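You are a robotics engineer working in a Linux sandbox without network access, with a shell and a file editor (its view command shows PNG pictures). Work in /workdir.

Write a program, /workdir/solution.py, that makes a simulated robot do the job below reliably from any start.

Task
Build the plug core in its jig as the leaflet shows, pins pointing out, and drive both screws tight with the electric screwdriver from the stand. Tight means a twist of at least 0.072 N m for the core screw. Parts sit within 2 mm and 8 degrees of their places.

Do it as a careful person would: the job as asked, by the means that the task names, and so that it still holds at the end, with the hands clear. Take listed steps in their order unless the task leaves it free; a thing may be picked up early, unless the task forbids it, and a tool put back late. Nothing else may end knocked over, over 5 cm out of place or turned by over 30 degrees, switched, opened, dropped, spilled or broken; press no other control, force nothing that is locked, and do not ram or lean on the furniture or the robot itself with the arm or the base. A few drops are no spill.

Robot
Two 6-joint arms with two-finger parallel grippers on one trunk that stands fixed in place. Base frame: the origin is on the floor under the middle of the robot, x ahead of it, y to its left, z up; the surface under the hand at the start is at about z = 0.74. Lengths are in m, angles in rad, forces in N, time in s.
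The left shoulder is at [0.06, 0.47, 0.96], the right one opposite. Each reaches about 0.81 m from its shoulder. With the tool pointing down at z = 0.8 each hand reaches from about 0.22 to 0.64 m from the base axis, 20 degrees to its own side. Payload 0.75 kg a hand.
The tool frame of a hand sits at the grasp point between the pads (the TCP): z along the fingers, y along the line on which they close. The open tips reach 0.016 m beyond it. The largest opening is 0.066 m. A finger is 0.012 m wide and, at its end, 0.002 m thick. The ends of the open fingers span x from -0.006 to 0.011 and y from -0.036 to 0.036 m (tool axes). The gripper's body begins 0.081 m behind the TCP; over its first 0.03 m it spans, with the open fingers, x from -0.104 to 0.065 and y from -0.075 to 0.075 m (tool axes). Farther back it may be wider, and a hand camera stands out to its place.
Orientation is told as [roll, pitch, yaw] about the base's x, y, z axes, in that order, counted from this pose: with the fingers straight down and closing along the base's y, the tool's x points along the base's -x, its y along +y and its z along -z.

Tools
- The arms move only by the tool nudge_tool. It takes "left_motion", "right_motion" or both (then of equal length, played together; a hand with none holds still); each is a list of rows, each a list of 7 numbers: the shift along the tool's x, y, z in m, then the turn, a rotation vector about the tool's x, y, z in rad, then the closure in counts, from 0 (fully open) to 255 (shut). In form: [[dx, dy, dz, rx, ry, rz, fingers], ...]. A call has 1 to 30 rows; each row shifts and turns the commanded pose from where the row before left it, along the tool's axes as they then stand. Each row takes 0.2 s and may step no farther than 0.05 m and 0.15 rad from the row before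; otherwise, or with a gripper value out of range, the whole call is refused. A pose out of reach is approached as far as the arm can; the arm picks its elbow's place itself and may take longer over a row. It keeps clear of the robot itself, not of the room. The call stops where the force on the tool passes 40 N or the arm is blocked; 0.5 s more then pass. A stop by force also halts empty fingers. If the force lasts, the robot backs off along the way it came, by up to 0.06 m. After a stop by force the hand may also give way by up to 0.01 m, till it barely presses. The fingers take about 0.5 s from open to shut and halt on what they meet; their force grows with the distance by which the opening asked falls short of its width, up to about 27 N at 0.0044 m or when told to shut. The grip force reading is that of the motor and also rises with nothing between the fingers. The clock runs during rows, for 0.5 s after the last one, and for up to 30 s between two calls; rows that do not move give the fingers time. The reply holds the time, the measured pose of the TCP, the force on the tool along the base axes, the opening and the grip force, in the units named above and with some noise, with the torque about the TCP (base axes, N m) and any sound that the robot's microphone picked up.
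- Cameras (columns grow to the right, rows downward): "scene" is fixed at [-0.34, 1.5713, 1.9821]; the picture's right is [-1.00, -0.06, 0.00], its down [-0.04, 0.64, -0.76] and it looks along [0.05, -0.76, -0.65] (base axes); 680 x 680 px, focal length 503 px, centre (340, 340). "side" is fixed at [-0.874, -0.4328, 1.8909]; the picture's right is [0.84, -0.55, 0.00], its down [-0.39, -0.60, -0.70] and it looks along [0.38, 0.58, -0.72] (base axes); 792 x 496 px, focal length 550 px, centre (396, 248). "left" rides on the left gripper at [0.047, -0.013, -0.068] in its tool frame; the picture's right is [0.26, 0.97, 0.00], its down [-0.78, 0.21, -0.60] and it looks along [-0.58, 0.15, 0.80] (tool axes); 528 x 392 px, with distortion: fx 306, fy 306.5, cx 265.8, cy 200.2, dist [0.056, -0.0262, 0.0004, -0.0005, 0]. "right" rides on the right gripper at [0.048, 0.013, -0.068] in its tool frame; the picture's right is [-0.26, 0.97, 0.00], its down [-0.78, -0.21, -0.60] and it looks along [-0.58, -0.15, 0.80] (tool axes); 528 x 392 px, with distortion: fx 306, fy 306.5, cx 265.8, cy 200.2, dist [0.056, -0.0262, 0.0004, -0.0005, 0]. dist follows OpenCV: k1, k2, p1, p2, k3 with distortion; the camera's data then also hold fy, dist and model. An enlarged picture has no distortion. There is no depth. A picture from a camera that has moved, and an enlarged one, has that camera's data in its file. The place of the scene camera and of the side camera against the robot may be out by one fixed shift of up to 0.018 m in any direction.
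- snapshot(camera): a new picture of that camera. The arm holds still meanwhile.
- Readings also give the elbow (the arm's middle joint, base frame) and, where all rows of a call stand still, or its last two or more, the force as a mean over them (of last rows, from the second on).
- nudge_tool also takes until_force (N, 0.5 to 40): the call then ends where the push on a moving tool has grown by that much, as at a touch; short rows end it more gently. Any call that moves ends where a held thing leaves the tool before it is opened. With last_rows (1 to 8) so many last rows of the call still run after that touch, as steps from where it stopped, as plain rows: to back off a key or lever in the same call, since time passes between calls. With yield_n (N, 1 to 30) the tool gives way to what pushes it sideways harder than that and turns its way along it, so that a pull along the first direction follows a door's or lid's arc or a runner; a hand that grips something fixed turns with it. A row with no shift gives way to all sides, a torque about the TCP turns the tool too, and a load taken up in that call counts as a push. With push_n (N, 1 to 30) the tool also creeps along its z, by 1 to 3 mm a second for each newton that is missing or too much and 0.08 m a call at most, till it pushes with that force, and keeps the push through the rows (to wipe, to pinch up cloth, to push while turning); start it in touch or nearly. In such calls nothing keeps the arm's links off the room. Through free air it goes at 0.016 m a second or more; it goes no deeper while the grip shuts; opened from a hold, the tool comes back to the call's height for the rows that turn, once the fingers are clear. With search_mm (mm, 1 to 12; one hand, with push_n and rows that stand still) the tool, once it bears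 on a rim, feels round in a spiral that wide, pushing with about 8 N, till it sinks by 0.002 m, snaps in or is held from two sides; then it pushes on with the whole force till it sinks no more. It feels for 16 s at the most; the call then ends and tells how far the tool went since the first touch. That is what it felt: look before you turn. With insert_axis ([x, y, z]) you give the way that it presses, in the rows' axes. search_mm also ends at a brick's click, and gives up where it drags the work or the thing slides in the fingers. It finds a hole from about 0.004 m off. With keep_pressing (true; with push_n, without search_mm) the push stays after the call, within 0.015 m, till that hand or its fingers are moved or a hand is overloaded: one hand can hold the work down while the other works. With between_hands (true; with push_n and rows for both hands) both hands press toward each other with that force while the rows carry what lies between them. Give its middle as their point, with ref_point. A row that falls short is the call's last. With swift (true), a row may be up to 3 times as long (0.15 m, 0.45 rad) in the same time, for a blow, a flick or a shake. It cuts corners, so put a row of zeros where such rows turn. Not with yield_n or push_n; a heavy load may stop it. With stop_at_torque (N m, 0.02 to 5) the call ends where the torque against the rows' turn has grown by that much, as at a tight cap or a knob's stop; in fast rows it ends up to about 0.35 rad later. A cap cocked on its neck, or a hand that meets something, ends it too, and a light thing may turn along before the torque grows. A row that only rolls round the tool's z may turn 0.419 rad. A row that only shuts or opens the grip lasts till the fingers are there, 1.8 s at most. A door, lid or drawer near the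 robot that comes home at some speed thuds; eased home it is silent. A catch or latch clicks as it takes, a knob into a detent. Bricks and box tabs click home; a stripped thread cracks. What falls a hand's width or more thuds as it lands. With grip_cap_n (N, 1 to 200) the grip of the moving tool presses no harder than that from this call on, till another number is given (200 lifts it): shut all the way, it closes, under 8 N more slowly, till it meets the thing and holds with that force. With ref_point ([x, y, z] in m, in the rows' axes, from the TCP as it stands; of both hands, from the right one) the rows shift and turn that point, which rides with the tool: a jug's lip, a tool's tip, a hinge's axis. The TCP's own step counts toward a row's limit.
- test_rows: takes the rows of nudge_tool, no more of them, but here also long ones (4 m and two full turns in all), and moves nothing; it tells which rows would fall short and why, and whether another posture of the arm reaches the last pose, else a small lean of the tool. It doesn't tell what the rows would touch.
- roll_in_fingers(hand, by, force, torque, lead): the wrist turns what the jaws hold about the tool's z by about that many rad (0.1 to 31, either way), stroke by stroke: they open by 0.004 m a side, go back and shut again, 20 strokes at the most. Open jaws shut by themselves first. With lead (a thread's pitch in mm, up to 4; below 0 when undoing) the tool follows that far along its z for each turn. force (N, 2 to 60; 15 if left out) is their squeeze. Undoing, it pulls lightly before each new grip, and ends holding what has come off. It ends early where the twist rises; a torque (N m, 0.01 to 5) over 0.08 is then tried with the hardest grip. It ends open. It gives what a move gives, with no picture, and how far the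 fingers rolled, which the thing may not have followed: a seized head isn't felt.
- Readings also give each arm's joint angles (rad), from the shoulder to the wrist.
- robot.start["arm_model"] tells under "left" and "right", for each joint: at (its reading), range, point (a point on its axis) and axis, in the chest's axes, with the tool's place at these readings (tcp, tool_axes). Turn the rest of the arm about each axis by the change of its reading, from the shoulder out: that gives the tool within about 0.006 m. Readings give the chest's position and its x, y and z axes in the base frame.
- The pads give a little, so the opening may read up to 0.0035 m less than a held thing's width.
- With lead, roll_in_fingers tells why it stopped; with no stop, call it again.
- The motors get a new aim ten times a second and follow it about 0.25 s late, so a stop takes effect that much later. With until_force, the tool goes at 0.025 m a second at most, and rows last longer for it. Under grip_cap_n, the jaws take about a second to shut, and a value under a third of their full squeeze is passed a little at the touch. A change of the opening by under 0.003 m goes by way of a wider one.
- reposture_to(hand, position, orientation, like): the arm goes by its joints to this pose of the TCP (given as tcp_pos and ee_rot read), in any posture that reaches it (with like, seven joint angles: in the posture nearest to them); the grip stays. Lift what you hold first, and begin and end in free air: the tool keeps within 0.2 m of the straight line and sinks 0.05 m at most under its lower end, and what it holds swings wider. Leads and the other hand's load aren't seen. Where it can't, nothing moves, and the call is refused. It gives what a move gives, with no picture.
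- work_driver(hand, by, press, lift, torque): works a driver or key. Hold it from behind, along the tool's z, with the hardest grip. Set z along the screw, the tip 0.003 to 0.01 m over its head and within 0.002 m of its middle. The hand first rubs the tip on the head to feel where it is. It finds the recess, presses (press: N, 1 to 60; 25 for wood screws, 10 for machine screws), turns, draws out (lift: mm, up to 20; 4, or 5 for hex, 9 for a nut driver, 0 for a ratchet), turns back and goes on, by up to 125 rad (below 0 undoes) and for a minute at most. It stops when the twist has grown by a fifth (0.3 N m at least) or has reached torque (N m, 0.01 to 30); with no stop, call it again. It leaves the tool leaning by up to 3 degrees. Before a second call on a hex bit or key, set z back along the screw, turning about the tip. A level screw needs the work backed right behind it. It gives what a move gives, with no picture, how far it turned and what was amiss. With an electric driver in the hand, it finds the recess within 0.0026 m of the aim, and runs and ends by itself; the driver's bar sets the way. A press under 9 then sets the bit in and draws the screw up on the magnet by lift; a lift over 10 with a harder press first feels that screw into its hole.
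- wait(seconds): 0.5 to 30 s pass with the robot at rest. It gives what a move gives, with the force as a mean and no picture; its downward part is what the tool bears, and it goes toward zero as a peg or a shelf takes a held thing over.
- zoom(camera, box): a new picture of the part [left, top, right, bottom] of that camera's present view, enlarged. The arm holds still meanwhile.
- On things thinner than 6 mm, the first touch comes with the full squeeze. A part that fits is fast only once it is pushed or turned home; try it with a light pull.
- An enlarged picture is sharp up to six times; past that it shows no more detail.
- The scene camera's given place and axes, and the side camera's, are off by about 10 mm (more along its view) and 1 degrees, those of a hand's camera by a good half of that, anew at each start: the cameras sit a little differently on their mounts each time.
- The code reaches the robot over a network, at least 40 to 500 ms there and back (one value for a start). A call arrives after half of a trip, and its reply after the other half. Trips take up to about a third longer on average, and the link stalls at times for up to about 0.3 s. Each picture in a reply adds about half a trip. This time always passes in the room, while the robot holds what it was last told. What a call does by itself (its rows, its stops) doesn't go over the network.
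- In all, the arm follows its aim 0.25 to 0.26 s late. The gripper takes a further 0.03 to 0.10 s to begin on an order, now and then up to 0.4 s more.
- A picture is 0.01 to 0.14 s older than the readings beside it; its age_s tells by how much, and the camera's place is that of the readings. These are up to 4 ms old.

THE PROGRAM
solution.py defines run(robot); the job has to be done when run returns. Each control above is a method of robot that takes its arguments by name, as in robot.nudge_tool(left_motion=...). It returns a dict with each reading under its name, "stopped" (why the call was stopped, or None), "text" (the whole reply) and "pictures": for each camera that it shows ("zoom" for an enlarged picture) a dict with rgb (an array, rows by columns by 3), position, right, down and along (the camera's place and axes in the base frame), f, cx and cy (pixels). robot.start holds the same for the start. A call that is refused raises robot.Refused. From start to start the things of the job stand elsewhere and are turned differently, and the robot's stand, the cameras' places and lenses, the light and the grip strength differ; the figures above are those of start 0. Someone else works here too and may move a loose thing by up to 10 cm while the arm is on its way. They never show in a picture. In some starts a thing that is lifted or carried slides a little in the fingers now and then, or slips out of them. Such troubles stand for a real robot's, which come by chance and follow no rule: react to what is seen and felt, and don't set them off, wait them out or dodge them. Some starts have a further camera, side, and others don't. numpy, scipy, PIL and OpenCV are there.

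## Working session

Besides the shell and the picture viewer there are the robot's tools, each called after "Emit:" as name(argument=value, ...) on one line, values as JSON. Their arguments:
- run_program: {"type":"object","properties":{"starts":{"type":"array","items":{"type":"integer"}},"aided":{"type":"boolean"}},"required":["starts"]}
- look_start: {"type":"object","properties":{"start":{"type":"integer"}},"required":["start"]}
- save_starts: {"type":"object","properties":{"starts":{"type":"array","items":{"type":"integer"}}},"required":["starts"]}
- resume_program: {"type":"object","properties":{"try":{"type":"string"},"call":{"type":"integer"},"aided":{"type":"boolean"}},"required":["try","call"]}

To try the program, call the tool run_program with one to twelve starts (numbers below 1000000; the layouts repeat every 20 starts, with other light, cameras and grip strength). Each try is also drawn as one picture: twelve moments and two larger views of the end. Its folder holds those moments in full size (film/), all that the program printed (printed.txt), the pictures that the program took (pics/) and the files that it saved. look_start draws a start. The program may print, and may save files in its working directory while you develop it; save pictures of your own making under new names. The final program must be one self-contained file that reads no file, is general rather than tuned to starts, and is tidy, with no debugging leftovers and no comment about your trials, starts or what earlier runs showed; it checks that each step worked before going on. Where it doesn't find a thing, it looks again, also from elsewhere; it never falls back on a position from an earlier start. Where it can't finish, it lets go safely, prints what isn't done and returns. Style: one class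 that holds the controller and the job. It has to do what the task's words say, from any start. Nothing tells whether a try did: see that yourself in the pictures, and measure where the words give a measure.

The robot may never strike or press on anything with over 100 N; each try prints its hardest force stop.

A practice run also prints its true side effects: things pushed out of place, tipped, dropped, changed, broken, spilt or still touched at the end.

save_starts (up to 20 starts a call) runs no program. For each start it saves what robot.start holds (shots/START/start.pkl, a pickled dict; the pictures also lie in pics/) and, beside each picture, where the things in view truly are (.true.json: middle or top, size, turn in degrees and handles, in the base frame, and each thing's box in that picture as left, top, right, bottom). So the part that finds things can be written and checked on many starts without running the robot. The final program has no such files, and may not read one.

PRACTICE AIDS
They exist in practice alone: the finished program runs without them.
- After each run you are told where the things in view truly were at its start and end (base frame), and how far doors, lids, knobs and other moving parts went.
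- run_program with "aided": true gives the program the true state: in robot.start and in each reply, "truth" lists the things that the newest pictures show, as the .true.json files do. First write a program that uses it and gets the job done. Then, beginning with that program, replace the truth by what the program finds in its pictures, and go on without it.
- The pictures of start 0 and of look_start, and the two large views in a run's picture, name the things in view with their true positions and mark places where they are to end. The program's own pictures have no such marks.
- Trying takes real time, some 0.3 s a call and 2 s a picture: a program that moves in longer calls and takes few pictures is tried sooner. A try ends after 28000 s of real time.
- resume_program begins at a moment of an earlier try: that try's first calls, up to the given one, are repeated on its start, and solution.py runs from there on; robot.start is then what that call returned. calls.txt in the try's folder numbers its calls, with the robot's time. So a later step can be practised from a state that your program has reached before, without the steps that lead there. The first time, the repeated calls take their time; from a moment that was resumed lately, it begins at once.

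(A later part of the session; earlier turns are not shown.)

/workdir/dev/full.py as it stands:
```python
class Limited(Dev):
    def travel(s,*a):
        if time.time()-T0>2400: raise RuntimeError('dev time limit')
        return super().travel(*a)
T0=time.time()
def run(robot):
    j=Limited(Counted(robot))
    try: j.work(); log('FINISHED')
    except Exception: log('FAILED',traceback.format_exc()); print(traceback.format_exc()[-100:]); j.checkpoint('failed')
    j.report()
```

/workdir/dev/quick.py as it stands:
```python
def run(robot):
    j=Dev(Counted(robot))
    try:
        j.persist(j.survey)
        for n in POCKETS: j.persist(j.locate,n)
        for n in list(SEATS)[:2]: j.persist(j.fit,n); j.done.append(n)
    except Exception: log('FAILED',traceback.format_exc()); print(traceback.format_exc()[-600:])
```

Emit:
run_program(starts=[21,22], aided=true)

```text
start 21: the program ran to its end; ended at 370 s after 194 calls; force stops 0; side effects: none; picture: runs/031_start21/film.png
truly, at the start (base frame, m): core shell middle [0.449, 0.352, 0.75], turned -117.0 degrees; core cover middle [0.398, 0.282, 0.752], turned -112.0 degrees; contact fork middle [0.392, 0.044, 0.752], turned -84.0 degrees; contact fork middle [0.397, -0.008, 0.752], turned -84.0 degrees; divider middle [0.403, -0.062, 0.752], turned -84.0 degrees; thermal cutout middle [0.576, 0.27, 0.748], turned -86.0 degrees; prong carrier middle [0.352, 0.001, 0.752], turned -84.0 degrees; core screw middle [0.357, -0.044, 0.755], turned -84.0 degrees; core screw middle [0.36, -0.076, 0.755], turned -84.0 degrees; core parts holder middle [0.375, -0.01, 0.745], turned -84.0 degrees; electric cross screwdriver middle [0.589, -0.08, 0.899], turned -90.0 degrees; way bar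 (green end pushed in: it drives in; red: o middle [0.584, -0.08, 0.848], slid to 0.005 (shut -0.005, open 0.005); shell tray middle [0.416, 0.326, 0.747], turned -112.0 degrees; electric cross screwdriver shaft middle [0.59, -0.08, 0.795], turned to 0.0 degrees (shut 0.0, open 360.0); core leaflet middle [0.72, 0.229, 0.873], turned -89.0 degrees
truly, at the end (base frame, m): core shell middle [0.52, 0.135, 0.758], turned -90.0 degrees; core cover middle [0.398, 0.282, 0.752], turned -112.0 degrees; contact fork middle [0.526, 0.134, 0.764], turned -90.0 degrees; contact fork middle [0.397, -0.007, 0.752], turned -84.0 degrees; divider middle [0.403, -0.061, 0.752], turned -84.0 degrees; thermal cutout middle [0.576, 0.27, 0.748], turned -86.0 degrees; prong carrier middle [0.352, 0.001, 0.752], turned -84.0 degrees; core parts holder middle [0.375, -0.009, 0.745], turned -84.0 degrees; shell tray middle [0.416, 0.326, 0.747], turned -112.0 degrees; core leaflet middle [0.72, 0.229, 0.873], turned -89.0 degrees; electric cross screwdriver middle [0.589, -0.08, 0.899], turned -90.0 degrees; gasket middle [0.548, -0.692, 0.747], turned -90.0 degrees; housing tray middle [0.59, -0.65, 0.747], turned -90.0 degrees; plug shroud middle [0.631, -0.693, 0.77], turned -90.0 degrees
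truly, parts that move: way bar (green end pushed in: it drives in; red: o slides from -5 (shut) to 5 (open) mm: 5 at the start, 5 to 5 on the way, 5 at the end; electric cross screwdriver shaft turns from 0 (shut) to 360 (open) degrees: 0 at the start, 0 to 0 on the way, 0 at the end

start 22: the program ran to its end; ended at 265 s after 164 calls; force stops 0; side effects: none; picture: runs/031_start22/film.png
truly, at the start (base frame, m): core shell middle [0.426, 0.254, 0.75], turned -149.0 degrees; core cover middle [0.46, 0.173, 0.752], turned -59.0 degrees; contact fork middle [0.4, -0.082, 0.752], turned -87.0 degrees; contact fork middle [0.403, -0.134, 0.752], turned -87.0 degrees; divider middle [0.407, -0.188, 0.752], turned -87.0 degrees; thermal cutout middle [0.468, -0.263, 0.748], turned 56.0 degrees; prong carrier middle [0.359, -0.124, 0.752], turned -87.0 degrees; core screw middle [0.362, -0.169, 0.755], turned -87.0 degrees; core screw middle [0.363, -0.201, 0.755], turned -87.0 degrees; electric cross screwdriver middle [0.589, -0.23, 0.899], turned -90.0 degrees; core parts holder middle [0.382, -0.135, 0.745], turned -87.0 degrees; shell tray middle [0.435, 0.214, 0.747], turned -59.0 degrees; way bar (green end pushed in: it drives in; red: o middle [0.584, -0.23, 0.848], slid to 0.005 (shut -0.005, open 0.005); electric cross screwdriver shaft middle [0.59, -0.23, 0.795], turned to 0.0 degrees (shut 0.0, open 360.0)
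truly, at the end (base frame, m): core shell middle [0.52, -0.015, 0.758], turned -90.0 degrees; core cover middle [0.46, 0.173, 0.752], turned -59.0 degrees; contact fork middle [0.527, -0.017, 0.764], turned -90.0 degrees; contact fork middle [0.404, -0.133, 0.752], turned -86.0 degrees; thermal cutout middle [0.468, -0.263, 0.748], turned 56.0 degrees; prong carrier middle [0.359, -0.123, 0.752], turned -86.0 degrees; core parts holder middle [0.382, -0.134, 0.745], turned -86.0 degrees; way bar (green end pushed in: it drives in; red: o middle [0.584, -0.23, 0.848], slid to 0.005 (shut -0.005, open 0.005); electric cross screwdriver middle [0.589, -0.23, 0.899], turned -90.0 degrees; shell tray middle [0.435, 0.214, 0.747], turned -59.0 degrees; rocker switch middle [0.425, 0.515, 0.765], turned -90.0 degrees; surge module middle [0.425, 0.573, 0.754], turned -90.0 degrees; cord inlet middle [0.425, 0.457, 0.755], turned -90.0 degrees; core leaflet middle [0.811, 0.094, 0.873], turned -77.0 degrees; safety shutter middle [0.49, 0.515, 0.75], turned -90.0 degrees; safety shutter middle [0.49, 0.573, 0.75], turned -90.0 degrees
truly, parts that move: way bar (green end pushed in: it drives in; red: o slides from -5 (shut) to 5 (open) mm: 5 at the start, 5 to 5 on the way, 5 at the end; electric cross screwdriver shaft turns from 0 (shut) to 360 (open) degrees: 0 at the start, 0 to 0 on the way, 0 at the end
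```

```bash
cd /workdir && ls && ls dev src runs | head -120 && cat mk && cat lg && wc -l src/*.py dev/harness.py dev/full.py dev/drop.py dev/quick.py
```

```text
dev
lg
mk
pics
runs
shots
solution.py
src
start0
v
dev:
base.py
bk.py
depth.py
drop.py
drv.pkl
e2.py
e3.py
e4.py
e5.py
e6.py
e7.py
e8.py
ed.py
fing.pkl
full.py
harness.py
kin.py
lay.py
m1.py
m10.py
m11.py
m12.py
m13.py
m14.py
m2.py
m3.py
m4.py
m5.py
m6.py
m7.py
m8.py
m9.py
mod.py
mont.py
mv.py
ov.py
p1.py
p2.py
p3.py
p4.py
quick.py
st.py
standv.pkl
t1.py
t2.py
t3.py
t4.py
t5.py
t6.py
t7.py
t8.py
t9.py
top.py
util.py

runs:
002_start16
003_start7
004_start7
005_start7
006_start7
007_start0
007_start1
007_start10
007_start2
007_start3
007_start4
007_start5
007_start6
007_start8
007_start9
008_start7
009_start7
010_start7
011_start3
012_start3
013_start3
014_start3
015_start3
016_start3
017_start3
018_start3
019_start3
020_start3
021_start3
022_start3
023_start3
024_start3
025_start3
026_start3
027_start20
027_start21
027_start22
027_start24
027_start25
027_start26
028_start22
028_start26
029_start22
029_start39
030_start20
030_start21
030_start22
030_start24
030_start25
030_start26
031_start21
031_start22

src:
a_geom.py
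b_shapes.py
c_vision.py
d_arm.py
e_job.py
f_handle.py
g_drive.py
#!/bin/bash
cd /workdir; if [ -n "$1" ]; then cat src/[a-y]_*.py dev/harness.py dev/$1.py > solution.py; else cat src/*.py > solution.py; fi; python -c "import solution"
#!/bin/bash
# lg RUN_START from to [width] [exclude]
d=$(ls -d /workdir/runs/$(printf %03d ${1%_*})_start${1#*_}); awk -F'[][]' -v a=$2 -v b=$3 '$2>=a && $2<=b' $d/log.txt | grep -v -E "${5:-CHECKPOINT|MAP|TRUTH}" | sed -E 's/ -?0\.0 \| -?0\.0 -?0\.0 /|/g; s/first /1/g; s/second /2/g; s/ \| /|/g; s/\] +/]/' | cut -c1-${4:-170}
   186 src/a_geom.py
   112 src/b_shapes.py
   335 src/c_vision.py
   242 src/d_arm.py
   602 src/e_job.py
   401 src/f_handle.py
   149 src/g_drive.py
   103 dev/harness.py
    10 dev/full.py
    22 dev/drop.py
     7 dev/quick.py
  2169 total
```

```bash
cd /workdir && cat src/a_geom.py src/b_shapes.py
```

```text
"""Builds the plug core in its jig and drives both screws.

The arms are soft and their readings are off by millimetres and degrees, so every fine move is
steered by the hand's own camera: solid models of the parts are fitted to the edges in its picture.
Lengths are in metres, except that shapes are written down in millimetres.
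"""
import itertools

import cv2
import numpy as np
from scipy.spatial.transform import Rotation

MM = 0.001
DEG = np.pi / 180
HANDS = ("left", "right")
TABLE = 0.74
UP = np.array([0.0, 0.0, 1.0])
FINGERS_DOWN = np.diag([-1.0, 1.0, -1.0])


# ---------------------------------------------------------------- poses

def frame(rotation=None, position=(0, 0, 0)):
    pose = np.eye(4)
    if rotation is not None:
        pose[:3, :3] = rotation
    pose[:3, 3] = position
    return pose


def inverse(pose):
    return frame(pose[:3, :3].T, -pose[:3, :3].T @ pose[:3, 3])


def about_y(angle):
    c, s = np.cos(angle), np.sin(angle)
    return np.array([[c, 0, s], [0, 1, 0], [-s, 0, c]])


def about_z(angle):
    c, s = np.cos(angle), np.sin(angle)
    return np.array([[c, -s, 0], [s, c, 0], [0, 0, 1]])


def turn(vector):
    return Rotation.from_rotvec(vector).as_matrix()


def turn_vector(rotation):
    return Rotation.from_matrix(rotation).as_rotvec()


def apply(pose, points):
    return np.asarray(points) @ pose[:3, :3].T + pose[:3, 3]


def shifted(pose, shift):
    return frame(pose[:3, :3], pose[:3, 3] + shift)


def moved(pose, step):
    """The pose after a shift and a turn (six numbers) along its own axes."""
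    return pose @ frame(turn(step[3:]), step[:3])


def step_between(start, end):
    """The six numbers by which `moved` leads from start to end."""
    change = inverse(start) @ end
    return np.r_[change[:3, 3], turn_vector(change[:3, :3])]


def yaw_of(pose):
    return np.arctan2(pose[1, 0], pose[0, 0])


def wrapped(angle):
    return (angle + np.pi) % (2 * np.pi) - np.pi


def length(vector):
    return np.linalg.norm(vector, axis=-1)


def unit(vector):
    return vector / np.maximum(length(vector), 1e-12)[..., None]


def facing(point, side=(1, 0, 0)):
    """A pose at a point of the camera's frame, with its z along the line of sight and its y toward `side`."""
    across = unit(np.cross(side, point))
    return frame(np.c_[across, np.cross(unit(point), across), unit(point)], point)


def lattice(xs, ys, zs):
    return np.array(list(itertools.product(xs, ys, zs)), float)


def spread(x, y, z, roll, pitch, yaw):
    """Six standard deviations of a pose, given in millimetres and degrees."""
    return np.array([x * MM, y * MM, z * MM, roll * DEG, pitch * DEG, yaw * DEG])


# ---------------------------------------------------------------- solids

def arc(radius, start=0, end=360, centre=(0, 0), count=24):
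    angles = np.linspace(start, end, count, endpoint=end - start != 360) * DEG
    return np.c_[np.cos(angles), np.sin(angles)] * radius + centre


def box(x0, x1, y0, y1, radius=0):
    if not radius:
        return np.array([(x1, y1), (x0, y1), (x0, y0), (x1, y0)], float)
    corners = box(x0 + radius, x1 - radius, y0 + radius, y1 - radius)
    return np.vstack([arc(radius, 90 * k, 90 * k + 90, c, 5) for k, c in enumerate(corners)])


def keyhole(radius, nose, half_width):
    angle = np.arcsin(half_width / radius) / DEG
    return np.vstack([arc(radius, angle, 360 - angle, count=36), (nose, -half_width), (nose, half_width)])


def inset(outline, distance):
    inward = unit(np.roll(outline, -1, 0) - outline)[:, ::-1] * (-1, 1)
    before = np.roll(inward, 1, 0)
    return outline + distance * (inward + before) / (1 + np.sum(inward * before, 1))[:, None]


def prism(outline, z0, z1, colour, top=None, pockets=(), wall=None, trust=(1, 1, 0.3), pose=None, bevel=0):
    """Faces and edges of an upright solid with an anticlockwise outline.

    `top` is the upper outline where it differs, a pocket is (outline, height of its floor, shade),
    and `trust` weighs the upper, upright and lower edges as evidence in a picture.
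    """
    pose = np.eye(4) if pose is None else pose
    colour = np.array(colour, float)
    wall = 0.6 * colour if wall is None else np.array(wall, float)
    axis = pose[:3, 2]
    faces, edges = [], []

    def ring(points, z):
        return apply(pose, np.c_[points, np.full(len(points), z)] * MM)

    def add_walls(rings, shades, weights):
        count = len(rings[0])
        bands = [unit(np.cross(np.roll(high, -1, 0) - low, high - np.roll(low, -1, 0)))
                 for low, high in zip(rings, rings[1:])]
        normals = [[-axis] * count, *bands, [axis] * count]
        for (k, low), i in itertools.product(enumerate(rings), range(count)):
            j = (i + 1) % count
            edges.append((low[i], low[j], normals[k][i], normals[k + 1][i], weights[2 * (2 * k < len(rings))]))
            if k < len(bands):
                high = rings[k + 1]
                faces.append(([np.array([low[i], low[j], high[j], high[i]])], bands[k][i], shades[k]))
                edges.append((low[i], high[i], bands[k][i - 1], bands[k][i], weights[1]))

    rings, shades = [ring(outline, z0 + bevel), ring(outline if top is None else top, z1 - bevel)], [wall]
    if bevel:
        rings, shades = [ring(inset(outline, bevel), z0), *rings, ring(inset(outline, bevel), z1)], [wall, wall, colour]
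    add_walls(rings, shades, trust)
    lid = [rings[-1]]
    for rim, floor, shade in pockets:
        lid.append(ring(rim[::-1], z1))
        add_walls([ring(rim[::-1], floor), lid[-1]], [shade * colour], (trust[0], 0, 0))
        faces.append(([ring(rim, floor)], axis, shade * colour))
    faces += [(lid, axis, colour), (rings[:1], -axis, wall)]
    return faces, [edge for edge in edges if edge[4] > 0]


def solid(*prisms):
    """Several prisms as one model, in arrays."""
    faces = [face for part in prisms for face in part[0]]
    edges = [edge for part in prisms for edge in part[1]]
    loops, count = [], 0
    for face in faces:
        ends = count + np.cumsum([0] + [len(loop) for loop in face[0]])
        loops.append([slice(a, b) for a, b in zip(ends, ends[1:])])
        count = ends[-1]
    model = {"points": np.vstack([loop for face in faces for loop in face[0]]), "loops": loops,
             "centre": np.array([face[0][0].mean(0) for face in faces]),
             "normal": np.array([face[1] for face in faces]),
             "colour": np.array([face[2] for face in faces])}
    for k, key in enumerate(("start", "end", "one side", "other side", "trust")):
        model[key] = np.array([edge[k] for edge in edges])
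    return model


# ---------------------------------------------------------------- the things of the job

GREEN, BLUE, ORANGE, RED = (62, 110, 88), (60, 105, 220), (225, 100, 55), (205, 45, 40)
BLACK, GREY, STEEL, PALE = (45, 45, 46), (112, 118, 126), (175, 180, 182), (205, 208, 200)
IVORY, BRASS, CHROME = (245, 242, 220), (225, 195, 105), (130, 134, 136)

JIG_FLOOR, SHELL_FLANGE, SHELL_TOP, SLOT_FLOOR, STAND_TOP = 12.0, 8.0, 12.0, 4.0, 70.0
SCREW_HOLE, SCREW_LENGTH, SCREW_TRAVEL = 16.5, 21.0, 4.6
FOOTPRINTS = {"shell": (50, 50), "fork": (22, 4), "divider": (26, 3), "cutout": (8, 12), "carrier": (11, 17),
              "cover": (50, 50), "screw": (5, 5)}
POCKETS = {"first fork": (-52, 22), "second fork": (0, 22), "divider": (54, 22), "cutout": (-62, -22),
           "carrier": (-22, -22), "first screw": (32, -22), "second screw": (64, -22)}


def kind_of(name):
    return name.split()[-1]


def at(x, y, z):
    return frame(None, np.array([x, y, z]) * MM)


def jig_shape():
    rear = np.vstack([(-14.1, 31.1), box(-36.2, 0, -31.1, 31.1, 5)[5:15], (-14.1, -31.1),
                      arc(25.6, 236.5, 123.5, count=14)])
    corners = box(0, 46.3, -31.1, 31.1, 5)
    front = np.vstack([(14.1, -31.1), corners[15:], corners[:5], (14.1, 31.1), arc(25.6, 56.5, 29.3, count=4),
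                       (35.6, 12.5), (35.6, -12.5), arc(25.6, -29.3, -56.5, count=4)])
    return solid(prism(box(-62, 62, -46, 46, 5), 0, JIG_FLOOR, STEEL, wall=GREEN, trust=(0.5, 0, 0)),
                 *[prism(pad, JIG_FLOOR, JIG_FLOOR + 6, IVORY, trust=(1, 0, 0)) for pad in (rear, front)])


def holder_shape():
    pockets = []
    for name, place in POCKETS.items():
        x, y = np.array(FOOTPRINTS[kind_of(name)]) / 2 + 0.8
        pockets.append(((arc(x, count=16) if kind_of(name) == "screw" else box(-x, x, -y, y)) + place, SLOT_FLOOR, 0.5))
    return solid(prism(box(-82, 82, -41.85, 41.85, 7.8), 0, 10, ORANGE, wall=0.4 * np.array(ORANGE), pockets=pockets))


def shell_shape():
    slots = [box(-5.45, 17.35, 4.25, 9.3), box(-5.45, 17.35, -9.3, -4.25), box(-7.95, 18.85, -2.05, 2.05),
             box(-18.4, -9.7, -6.35, 6.35), box(20.65, 32.4, -8.9, 8.9),
             arc(2.75, centre=(0, SCREW_HOLE), count=16), arc(2.75, centre=(0, -SCREW_HOLE), count=16)]
    return solid(prism(keyhole(25, 35, 12), 0, SHELL_FLANGE, 0.75 * np.array(GREY)),
                 prism(keyhole(22, 35, 12), SHELL_FLANGE, SHELL_TOP, GREY, wall=0.5 * np.array(GREY),
                       pockets=[(slot, SLOT_FLOOR, 0.3) for slot in slots], trust=(1, 1, 0)))


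def cover_shape():
    holes = [(arc(2.95, centre=(0, y), count=16), 14.5, 0.3) for y in (SCREW_HOLE, -SCREW_HOLE)]
    return solid(prism(arc(25, 30, 330, count=36), 0, 14, GREY, trust=(0, 1, 0.3)),
                 prism(keyhole(25, 32.9, 11.1), 14, 16, GREY, pockets=holes))


def fork_shape():
    prongs = [prism(box(x, x + 7.9, -2, 2), 10, 16, BRASS, trust=(0.6, 0.3, 0), bevel=0.5) for x in (-11, 3.1)]
    return solid(prism(box(-11, 11, -2, 2), 0, 11.2, BRASS, trust=(0.6, 0.6, 1), bevel=0.4), *prongs)


def carrier_shape():
    pins = [prism(box(5.5, 23.5, y - 0.75, y + 0.75), 7, 13, PALE, trust=(1, 0, 0)) for y in (-6.35, 6.35)]
    return solid(prism(box(-5.5, 5.5, -8.5, 8.5), 0, 16, 1.3 * np.array(BLACK)), *pins)


def screw_shape():
    return solid(prism(arc(2.5, count=16), 0, 16, BLACK, wall=BLACK),
                 prism(arc(4.3), 16, 21, BLACK, wall=BLACK, trust=(1, 1, 1)))


def driver_shape():
    chrome, plastic = {"wall": CHROME, "trust": (1, 1, 1)}, {"wall": BLACK, "trust": (1, 1, 1)}
    return solid(prism(arc(0.85, count=12), 0, 5.5, CHROME, top=arc(2.9, count=12), **chrome),
                 prism(arc(2.9, count=12), 5.5, 23, CHROME, **chrome),
                 prism(arc(3.35, count=12), 23, 86, CHROME, wall=CHROME, trust=(0, 0.5, 0)),
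                 prism(arc(7), 86, 94, BLACK, top=arc(13.8), **plastic),
                 prism(arc(13.8), 94, 117, BLACK, **plastic),
                 prism(box(-21, 21, -21, 21, 6), 116, 220, BLACK, bevel=2.8, **plastic),
                 prism(box(-4, 4, -30, -13), 99, 107, RED, wall=RED, trust=(0.3, 0.3, 0.3)))


def finger_section(z, opening, side):
    """The outline of one finger at the height z of the tool's frame."""
    x0, x1, inner, outer = (np.interp(z, (-81, -50, -30, 15.5), row) for row in
                            ((-30, -23.1, -16.3, -0.8), (22, 22.2, 18.2, 9.1), (4, 5, 4.4, 0.2), (28, 28, 21.7, 1.7)))
    return box(x0, x1, *sorted(side * (opening / 2 + y) for y in (inner, outer)))


def fingers_shape(opening):
    return solid(*[prism(finger_section(z0, opening, side), z0, z1, BLACK, top=finger_section(z1, opening, side),
                         wall=BLACK, trust=(trust, trust, 0))
                   for side in (1, -1) for z0, z1, trust in ((-30, 15.5, 1), (-50, -30, 0), (-70, -50, 0))])


SHAPES = {
    "jig": jig_shape(), "shell": shell_shape(), "cover": cover_shape(), "fork": fork_shape(),
    "carrier": carrier_shape(), "screw": screw_shape(), "driver": driver_shape(), "holder": holder_shape(),
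    "divider": solid(prism(box(-13, 13, -1.5, 1.5), 0, 16, 1.3 * np.array(BLACK))),
    "cutout": solid(prism(box(-3.85, 3.85, -5.85, 5.85), 0, 16, IVORY, wall=0.7 * np.array(IVORY), trust=(1, 1, 1),
                          bevel=0.35)),
    "tray": solid(prism(box(-105, 105, -55, 55, 12), 0, 14, BLUE, pockets=[(box(-99, 99, -49, 49, 9), 4, 0.95)])),
    "stand": solid(prism(box(-52, 52, -35.4, 35.4), 0, STAND_TOP, PALE, wall=0.72 * np.array(PALE),
                         pockets=[(arc(5.3, count=16), 6, 0.3)], trust=(1, 1, 0.5)),
                   prism(box(-72, 72, -10, 10), 0, 5, STEEL, trust=(0, 0, 0))),
    "leaflet": solid(prism(box(-210, 210, 0, 193), 0, 265, PALE, top=box(-210, 210, 130, 140), wall=PALE)),
}


def size_of(name):
    return np.ptp(SHAPES[kind_of(name)]["points"], axis=0).max()
```

```bash
cd /workdir && cat src/c_vision.py
```

```text
# ---------------------------------------------------------------- pictures

NEAR = 0.01


def project(picture, points):
    """Pixels of points given in the camera's frame."""
    return points[..., :2] / np.maximum(points[..., 2:], 1e-4) * picture["f"] + picture["centre"]


def sight_lines(picture, pixels):
    flat = (np.asarray(pixels, float) - picture["centre"]) / picture["f"]
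    return np.concatenate([flat, np.ones_like(flat[..., :1])], -1)


def as_picture(reply):
    return {"rgb": reply["rgb"].astype(np.float32), "f": reply["f"],
            "centre": np.array([reply["cx"], reply["cy"]]) - 0.5}


def shrunk(picture, factor):
    rgb = cv2.resize(picture["rgb"], None, fx=1 / factor, fy=1 / factor, interpolation=cv2.INTER_AREA)
    return dict(picture, rgb=rgb, f=picture["f"] / factor, centre=(picture["centre"] + 0.5) / factor - 0.5)


def sample(image, pixels, mode=cv2.INTER_LINEAR):
    grid = np.asarray(pixels, np.float32).reshape(len(pixels), -1, 2)
    values = cv2.remap(image, grid, None, mode, borderMode=cv2.BORDER_REPLICATE)
    return values.reshape(np.shape(pixels)[:-1] + image.shape[2:])


def in_front(loop):
    """The part of a polygon that lies in front of the camera."""
    kept = []
    for a, b in zip(loop, np.roll(loop, -1, 0)):
        if a[2] >= NEAR:
            kept.append(a)
        if (a[2] >= NEAR) != (b[2] >= NEAR):
            kept.append(a + (b - a) * (NEAR - a[2]) / (b[2] - a[2]))
    return np.array(kept).reshape(-1, 3)


def render(picture, bodies, ground):
    """Flat colours, inverse depth and body number at each pixel, for bodies posed in the camera's frame."""
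    height, width = picture["rgb"].shape[:2]
    nearness = np.zeros((height, width), np.float32)
    face_at = np.zeros((height, width), np.int32)
    colours, owners = [ground], [-1]
    across = ((np.arange(width) - picture["centre"][0]) / picture["f"]).astype(np.float32)
    down = ((np.arange(height) - picture["centre"][1]) / picture["f"]).astype(np.float32)
    for number, body in enumerate(bodies):
        model, pose = body["model"], body["pose"]
        points = apply(pose, model["points"])
        pixels = project(picture, points)
        normals = model["normal"] @ pose[:3, :3].T
        offsets = np.sum(normals * apply(pose, model["centre"]), 1)
        cut = points[:, 2].min() < NEAR
        if not cut and (np.any(pixels.max(0) < 0) or np.any(pixels.min(0) > (width, height))):
            continue
        for face in np.flatnonzero(offsets < -1e-6):
            loops = [project(picture, in_front(points[s])) if cut else pixels[s] for s in model["loops"][face]]
            if not len(loops[0]):
                continue
            x0, y0 = np.maximum(loops[0].min(0), 0).astype(int)
            x1, y1 = np.minimum(loops[0].max(0) + 2, (width, height)).astype(int)
            if x0 >= x1 or y0 >= y1:
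                continue
            mask = np.zeros((y1 - y0, x1 - x0), np.uint8)
            cv2.fillPoly(mask, [((p - (x0, y0)) * 16).astype(np.int32) for p in loops if len(p)], 1, shift=4)
            a, b, c = (normals[face] / offsets[face]).tolist()
            depths = np.maximum(points[model["loops"][face][0], 2], NEAR)
            plane = np.clip(a * across[x0:x1] + (b * down[y0:y1, None] + c), 1 / depths.max(), 1 / depths.min())
            nearer = (mask > 0) & (plane > nearness[y0:y1, x0:x1])
            nearness[y0:y1, x0:x1][nearer] = plane[nearer]
            face_at[y0:y1, x0:x1][nearer] = len(colours)
            colours.append(model["colour"][face])
            owners.append(number)
    return np.array(colours, np.float32)[face_at], nearness, np.array(owners, np.float32)[face_at]


def visible_edges(picture, body, drawing, spacing=5.0):
    """Points on the body's edges that should show, with the change of colour expected across each."""
    colours, nearness, _ = drawing
    model, pose = body["model"], body["pose"]
    start, end = apply(pose, model["start"]), apply(pose, model["end"])
    facing = [np.sum(model[side] @ pose[:3, :3].T * (start + end), 1) < 0 for side in ("one side", "other side")]
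    sharp = np.sum(model["one side"] * model["other side"], 1) < 0.75
    shown = (facing[0] != facing[1]) | (facing[0] & facing[1] & sharp)
    lengths = np.minimum(length(project(picture, end) - project(picture, start)), 600) * shown
    ends = np.cumsum(lengths)
    along = np.arange(spacing / 2, ends[-1], spacing)
    edge = np.searchsorted(ends, along)
    share = ((ends[edge] - along) / lengths[edge])[:, None]
    local = model["start"][edge] * share + model["end"][edge] * (1 - share)
    points = apply(pose, local)
    pixels = project(picture, points)
    tangent = unit(project(picture, points + 0.01 * (end - start)[edge]) - pixels)
    normal = tangent[:, ::-1] * (1, -1)
    found = {"local": local, "pixel": pixels, "normal": normal, "trust": model["trust"][edge],
             "change": np.zeros_like(local)}
    if not len(local):
        return found
    sides = pixels[:, None] + normal[:, None] * np.array([-1.6, 1.6])[:, None]
    colour = sample(colours, sides, cv2.INTER_NEAREST)
    change = colour[:, 1] - colour[:, 0]
    nearest = 1 / np.maximum(sample(nearness, sides, cv2.INTER_NEAREST).min(1), 1e-3)
    keep = (length(change) > 0.15 * length(colour.mean(1)) + 6) & (points[:, 2] > NEAR)
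    keep &= points[:, 2] < nearest * (1 + 3 / picture["f"]) + 0.5 * MM
    keep &= np.all((pixels > 3) & (pixels < np.array(colours.shape[1::-1]) - 4), 1)
    if "known" in picture:
        keep &= sample(picture["known"]["edges"], project(picture["known"], points)) < 0.5
    found["change"] = unit(change)
    return {key: value[keep] for key, value in found.items()}


def edge_candidates(picture, edges, reach):
    """For each edge point the offsets (pixels along its normal) and strengths of the likeliest edges."""
    offsets = np.arange(-reach - 2, reach + 3)
    normal = edges["normal"][:, None]
    line = edges["pixel"][:, None] + normal * offsets[:, None]
    profile = sum(sample(picture["rgb"], line + k * normal[..., ::-1] * (1, -1)) for k in (-2, -1, 0, 1, 2)) / 5
    slope = profile[:, 2:] - profile[:, :-2]
    rise = np.einsum("nkc,nc->nk", slope, edges["change"])
    before, here, after = rise[:, :-2], rise[:, 1:-1], rise[:, 2:]
    contrast = np.maximum(here, 0) ** 2 / (length(slope[:, 1:-1]) + 1) / (length(profile[:, 2:-2]) + 60)
    strength = np.where((here > before) & (here >= after), contrast ** 2 / (contrast ** 2 + 0.06 ** 2), 0)
    place = offsets[2:-2] + 0.5 * (after - before) / np.maximum(2 * here - before - after, 1e-6)
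    best = np.argsort(-strength, 1)[:, :4]
    return np.clip(np.take_along_axis(place, best, 1), -99, 99), np.take_along_axis(strength, best, 1)


def edge_jacobian(picture, points, normal, pose):
    """How far edge points move along their normals (pixels) per step of the pose that carries them."""
    pull = np.c_[normal, -np.sum(normal * points[:, :2], 1) / points[:, 2]] * picture["f"] / points[:, 2:]
    return np.hstack([pull @ pose[:3, :3], np.cross(points - pose[:3, 3], pull) @ pose[:3, :3]])


def refine(picture, bodies, groups, ground, reaches=(10, 4)):
    """Fits bodies to the picture's edges, moving them in place.

    A group has a `pose` (camera frame), the `spread` by which that may be off and the `step` taken
    so far; it carries all bodies that list it in their `groups`, and all groups that list it too.
    Each fitted body gets `match`, the share of its edges found, and `shown`, their length in pixels.
    """
    names = list(groups)
    stiffness = np.concatenate([groups[name]["spread"] for name in names]) ** -2.0
    fitted = [body for body in bodies if body.get("fitted", body["groups"])]
    for reach in reaches:
        drawing = render(picture, bodies, ground)
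        parts = []
        for number, body in enumerate(fitted):
            edges = body["edges"] = visible_edges(picture, body, drawing)
            body["match"], body["shown"] = 0.0, 5.0 * edges["trust"].sum()
            if len(edges["trust"]):
                points = apply(body["pose"], edges["local"])
                rows = [edge_jacobian(picture, points, edges["normal"], groups[name]["pose"])
                        * (name in body["groups"]) for name in names]
                parts.append((np.hstack(rows), *edge_candidates(picture, edges, reach), edges["trust"],
                              np.full(len(points), number)))
        if not parts:
            return
        rows, places, strengths, trust, owner = map(np.concatenate, zip(*parts))
        taken = np.concatenate([groups[name]["step"] for name in names])
        step = np.zeros(len(taken))
        for width in np.geomspace(0.6 * reach, max(0.9, 0.15 * reach), 12):
            odds = strengths * np.exp(-0.5 * ((places - (rows @ step)[:, None]) / width) ** 2)
            total = odds.sum(1) + 1e-9
            weight = trust * total / (total + 0.15) / 1.5 ** 2
            normal = rows.T @ (rows * weight[:, None]) + np.diag(stiffness)
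            step = np.linalg.solve(normal, rows.T @ (weight * (odds * places).sum(1) / total) - stiffness * taken)
        hit = np.minimum(1, 3 * strengths * np.exp(-0.5 * ((places - (rows @ step)[:, None]) / 1.3) ** 2)).max(1)
        for number in np.unique(owner):
            fitted[number]["match"] = np.average(hit[owner == number], weights=trust[owner == number])
        covariance = np.linalg.inv(normal)
        for k, name in enumerate(names):
            groups[name]["doubt"] = covariance[6 * k:6 * k + 6, 6 * k:6 * k + 6]
            move_group(bodies, groups, name, step[6 * k:6 * k + 6])


def move_group(bodies, groups, name, step):
    group = groups[name]
    axes, pivot = group["pose"][:3, :3], group["pose"][:3, 3]
    change = frame(turn(axes @ step[3:]), pivot + axes @ step[:3]) @ frame(None, -pivot)
    group["step"] = group["step"] + step
    for item in [*bodies, *groups.values()]:
        if item is group or name in item.get("groups", ()):
            item["pose"] = change @ item["pose"]


def slopes_of(picture, margin):
    """Colour gradients (rows by columns by 6), evened out for contrast, with a blank margin round them."""
    rgb = cv2.GaussianBlur(picture["rgb"], (0, 0), 0.8)
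    slopes = np.concatenate([cv2.Sobel(rgb, -1, 1, 0), cv2.Sobel(rgb, -1, 0, 1)], 2)
    slopes /= (length(slopes) + 0.25 * (length(rgb) + 60))[..., None]
    return np.pad(slopes, ((margin, margin), (margin, margin), (0, 0)))


def best_shift(picture, bodies, groups, name, ground, reach, trials=((0, 0, 0, 0, 0, 0),)):
    """Slides a group over the picture by up to `reach` pixels, after each trial step.

    Returns how well its edges fit at best, and the step that brings it there.
    """
    drawing = render(picture, bodies, ground)
    members = [(body["pose"], visible_edges(picture, body, drawing, 2.0))
               for body in bodies if name in body["groups"] and body.get("fitted", True)]
    points = np.vstack([apply(pose, edges["local"]) for pose, edges in members])
    if len(points) < 8:
        return 0.0, np.zeros(6)
    few = slice(None, None, 1 + len(points) // 300)
    normal, change, trust = (np.concatenate([edges[key] for _, edges in members])[few]
                             for key in ("normal", "change", "trust"))
    wanted = (normal[:, :, None] * change[:, None, :]).reshape(-1, 6).astype(np.float32)
    slopes = slopes_of(picture, reach)
    pose, size = groups[name]["pose"], 2 * reach + 1
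    offsets = np.stack(np.meshgrid(np.arange(size), np.arange(size)), -1) - reach
    best = (-1.0, None)
    for trial in trials:
        tried = moved(pose, np.array(trial, float))
        there = apply(tried @ inverse(pose), points[few])
        pixels = np.clip(np.rint(project(picture, there)).astype(int), 0, np.array(picture["rgb"].shape[1::-1]) - 1)
        votes = sum(weight * np.maximum(slopes[y:y + size, x:x + size] @ want, 0) ** 2
                    for (x, y), want, weight in zip(pixels, wanted, trust.tolist())) / trust.sum()
        votes = votes * (1 - 0.12 * (length(offsets) / reach) ** 2)
        if votes.max() > best[0]:
            middle = there.mean(0)
            sight = sight_lines(picture, project(picture, middle) + offsets.reshape(-1, 2)[votes.argmax()])
            best = (float(votes.max()), step_between(pose, shifted(tried, sight * middle[2] - middle)))
    return best


def copies(bodies, groups):
    return [dict(body) for body in bodies], {name: dict(group) for name, group in groups.items()}


def evidence(bodies):
    """The length of edges found, less a penalty for those missed, in pixels."""
    return sum(body["shown"] * (body["match"] - 0.5) for body in bodies if body["fitted"])


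def track(picture, bodies, groups):
    """The bodies and groups fitted to the picture; a group that fits badly is sought farther off."""
    def settled(scene):
        refine(shrunk(picture, 2), *scene, GREEN, (8, 4))
        refine(picture, *scene, GREEN, (5, 3))
        return scene

    best = settled(copies(bodies, groups))
    small = shrunk(picture, 3)
    for number, name in enumerate(groups):
        if all(body["match"] > 0.85 for body in best[0] if body["name"] == name):
            continue
        scene = copies(*best) if number else copies(bodies, groups)
        move_group(*scene, name, -scene[1][name]["step"])
        doubt, distance = groups[name]["spread"], length(groups[name]["pose"][:3, 3])
        reach = int(np.clip(3 * doubt[:3].max() / distance * small["f"], 3, 60))
        trials = np.pad(lattice(*[(0, -1.5 * angle, 1.5 * angle) if angle > 0.6 * doubt[3:].max() else (0,)
                                  for angle in doubt[3:]]), ((0, 0), (3, 0)))
        move_group(*scene, name, best_shift(small, *scene, name, GREEN, reach, trials)[1])
        best = max(best, settled(scene), key=lambda fit: evidence(fit[0]))
    return best


def colour_masks(picture):
    """Where the picture shows each colour of the job, judged against the green of the table."""
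    def shades(rgb):
        return cv2.split(cv2.cvtColor(rgb, cv2.COLOR_RGB2HSV))

    rgb = cv2.GaussianBlur(picture["rgb"], (0, 0), 0.7)
    hue, depth, value = shades(rgb)
    table = (abs(hue - 155) < 35) & (depth > 0.2) & (value > 45)
    if table.mean() > 0.03:
        hue, depth, value = shades(rgb * np.float32(GREEN / np.median(rgb[table], 0)))
    return {"green": (abs(hue - 155) < 25) & (depth > 0.22) & (value > 55),
            "blue": (abs(hue - 222) < 22) & (depth > 0.45) & (value > 70),
            "orange": (abs(hue - 15) < 13) & (depth > 0.45) & (value > 110),
            "red": (abs(hue - 180) > 167) & (depth > 0.45) & (value > 90),
            "brass": (abs(hue - 60) < 33) & (depth > 0.3) & (value > 70),
            "pale": (depth < 0.2) & (value > 145),
            "grey": (depth < np.where(abs(hue - 222) < 30, 0.42, 0.2)) & (value < 190),
            "black": (depth < 0.35) & (value < 70)}


def edge_field(rgb):
    """At each pixel the strength of the edge, as a vector at twice its angle."""
    across, down = np.split(slopes_of({"rgb": rgb}, 0), 2, -1)
    return np.stack([np.sum(across ** 2 - down ** 2, -1), np.sum(2 * across * down, -1)], -1)


def outline_fits(picture, votes, model, poses, reach):
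    """Slides the model's outline in each pose over a map of votes; the poses so found, best first.

    Where the edges of known things are marked in the picture, all its other edges vote too.
    """
    def cut(image):
        return cv2.warpAffine(cv2.GaussianBlur(image, (0, 0), 0.4 / scale), np.c_[np.eye(2) * scale, slack - corner],
                              (56 + 2 * slack,) * 2)

    middle = model["points"].mean(0)
    centre = apply(poses[0], middle)
    scale = 22 * centre[2] / picture["f"] / length(model["points"] - middle).max()
    slack = int(reach / centre[2] * picture["f"] * scale) + 1
    corner = project(picture, centre) * scale - 28
    window = {"rgb": np.zeros((56, 56, 3)), "f": picture["f"] * scale, "centre": picture["centre"] * scale - corner}
    clues = cut(votes)
    if "known" in picture:
        clues = np.dstack([clues, edge_field(cut(picture["rgb"])) * cut(1 - picture["known"]["edges"])[..., None]])
    fits = []
    for pose in poses:
        colours, _, outline = render(window, [{"model": model, "pose": pose}], BLUE)
        pattern = (outline + 1) / max(np.sum(outline + 1), 1)
        if "known" in picture:
            pattern = np.dstack([0.12 * (outline + 1), edge_field(colours)])
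            pattern /= 10 * length(pattern.ravel()) + 1
        _, score, _, place = cv2.minMaxLoc(cv2.matchTemplate(clues, pattern, cv2.TM_CCORR))
        shift = (np.array(place) - slack) * centre[2] / window["f"]
        fits.append((score, shifted(pose, np.r_[shift, 0])))
    return sorted(fits, key=lambda fit: -fit[0])


def fit_to_looks(looks, model, pose, doubt):
    """Fits one thing to pictures from several places; returns its pose and its body in each of them."""
    middle = apply(pose, model["points"].mean(0))
    weights, pulls, found = np.zeros((6, 6)), np.zeros(6), []
    for look in looks:
        to_camera = inverse(look["camera"])
        pivot = facing(apply(to_camera, middle))
        body = {"name": "sought", "model": model, "pose": to_camera @ pose, "groups": ["sought"], "fitted": True}
        bodies, groups = track(look, [*look["bodies"], body],
                               {"sought": {"pose": pivot, "spread": doubt, "step": np.zeros(6)}})
        axes = np.kron(np.eye(2), (look["camera"] @ pivot)[:3, :3])
        weight = axes / spread(1, 1, 8, 3, 3, 1) ** 2 * (0.01 + bodies[-1]["match"] ** 4)
        weights, pulls = weights + weight @ axes.T, pulls + weight @ groups["sought"]["step"]
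        found.append(bodies[-1])
    step = np.linalg.solve(weights, pulls)
    return frame(turn(step[3:]), middle + step[:3]) @ frame(None, -middle) @ pose, found
```

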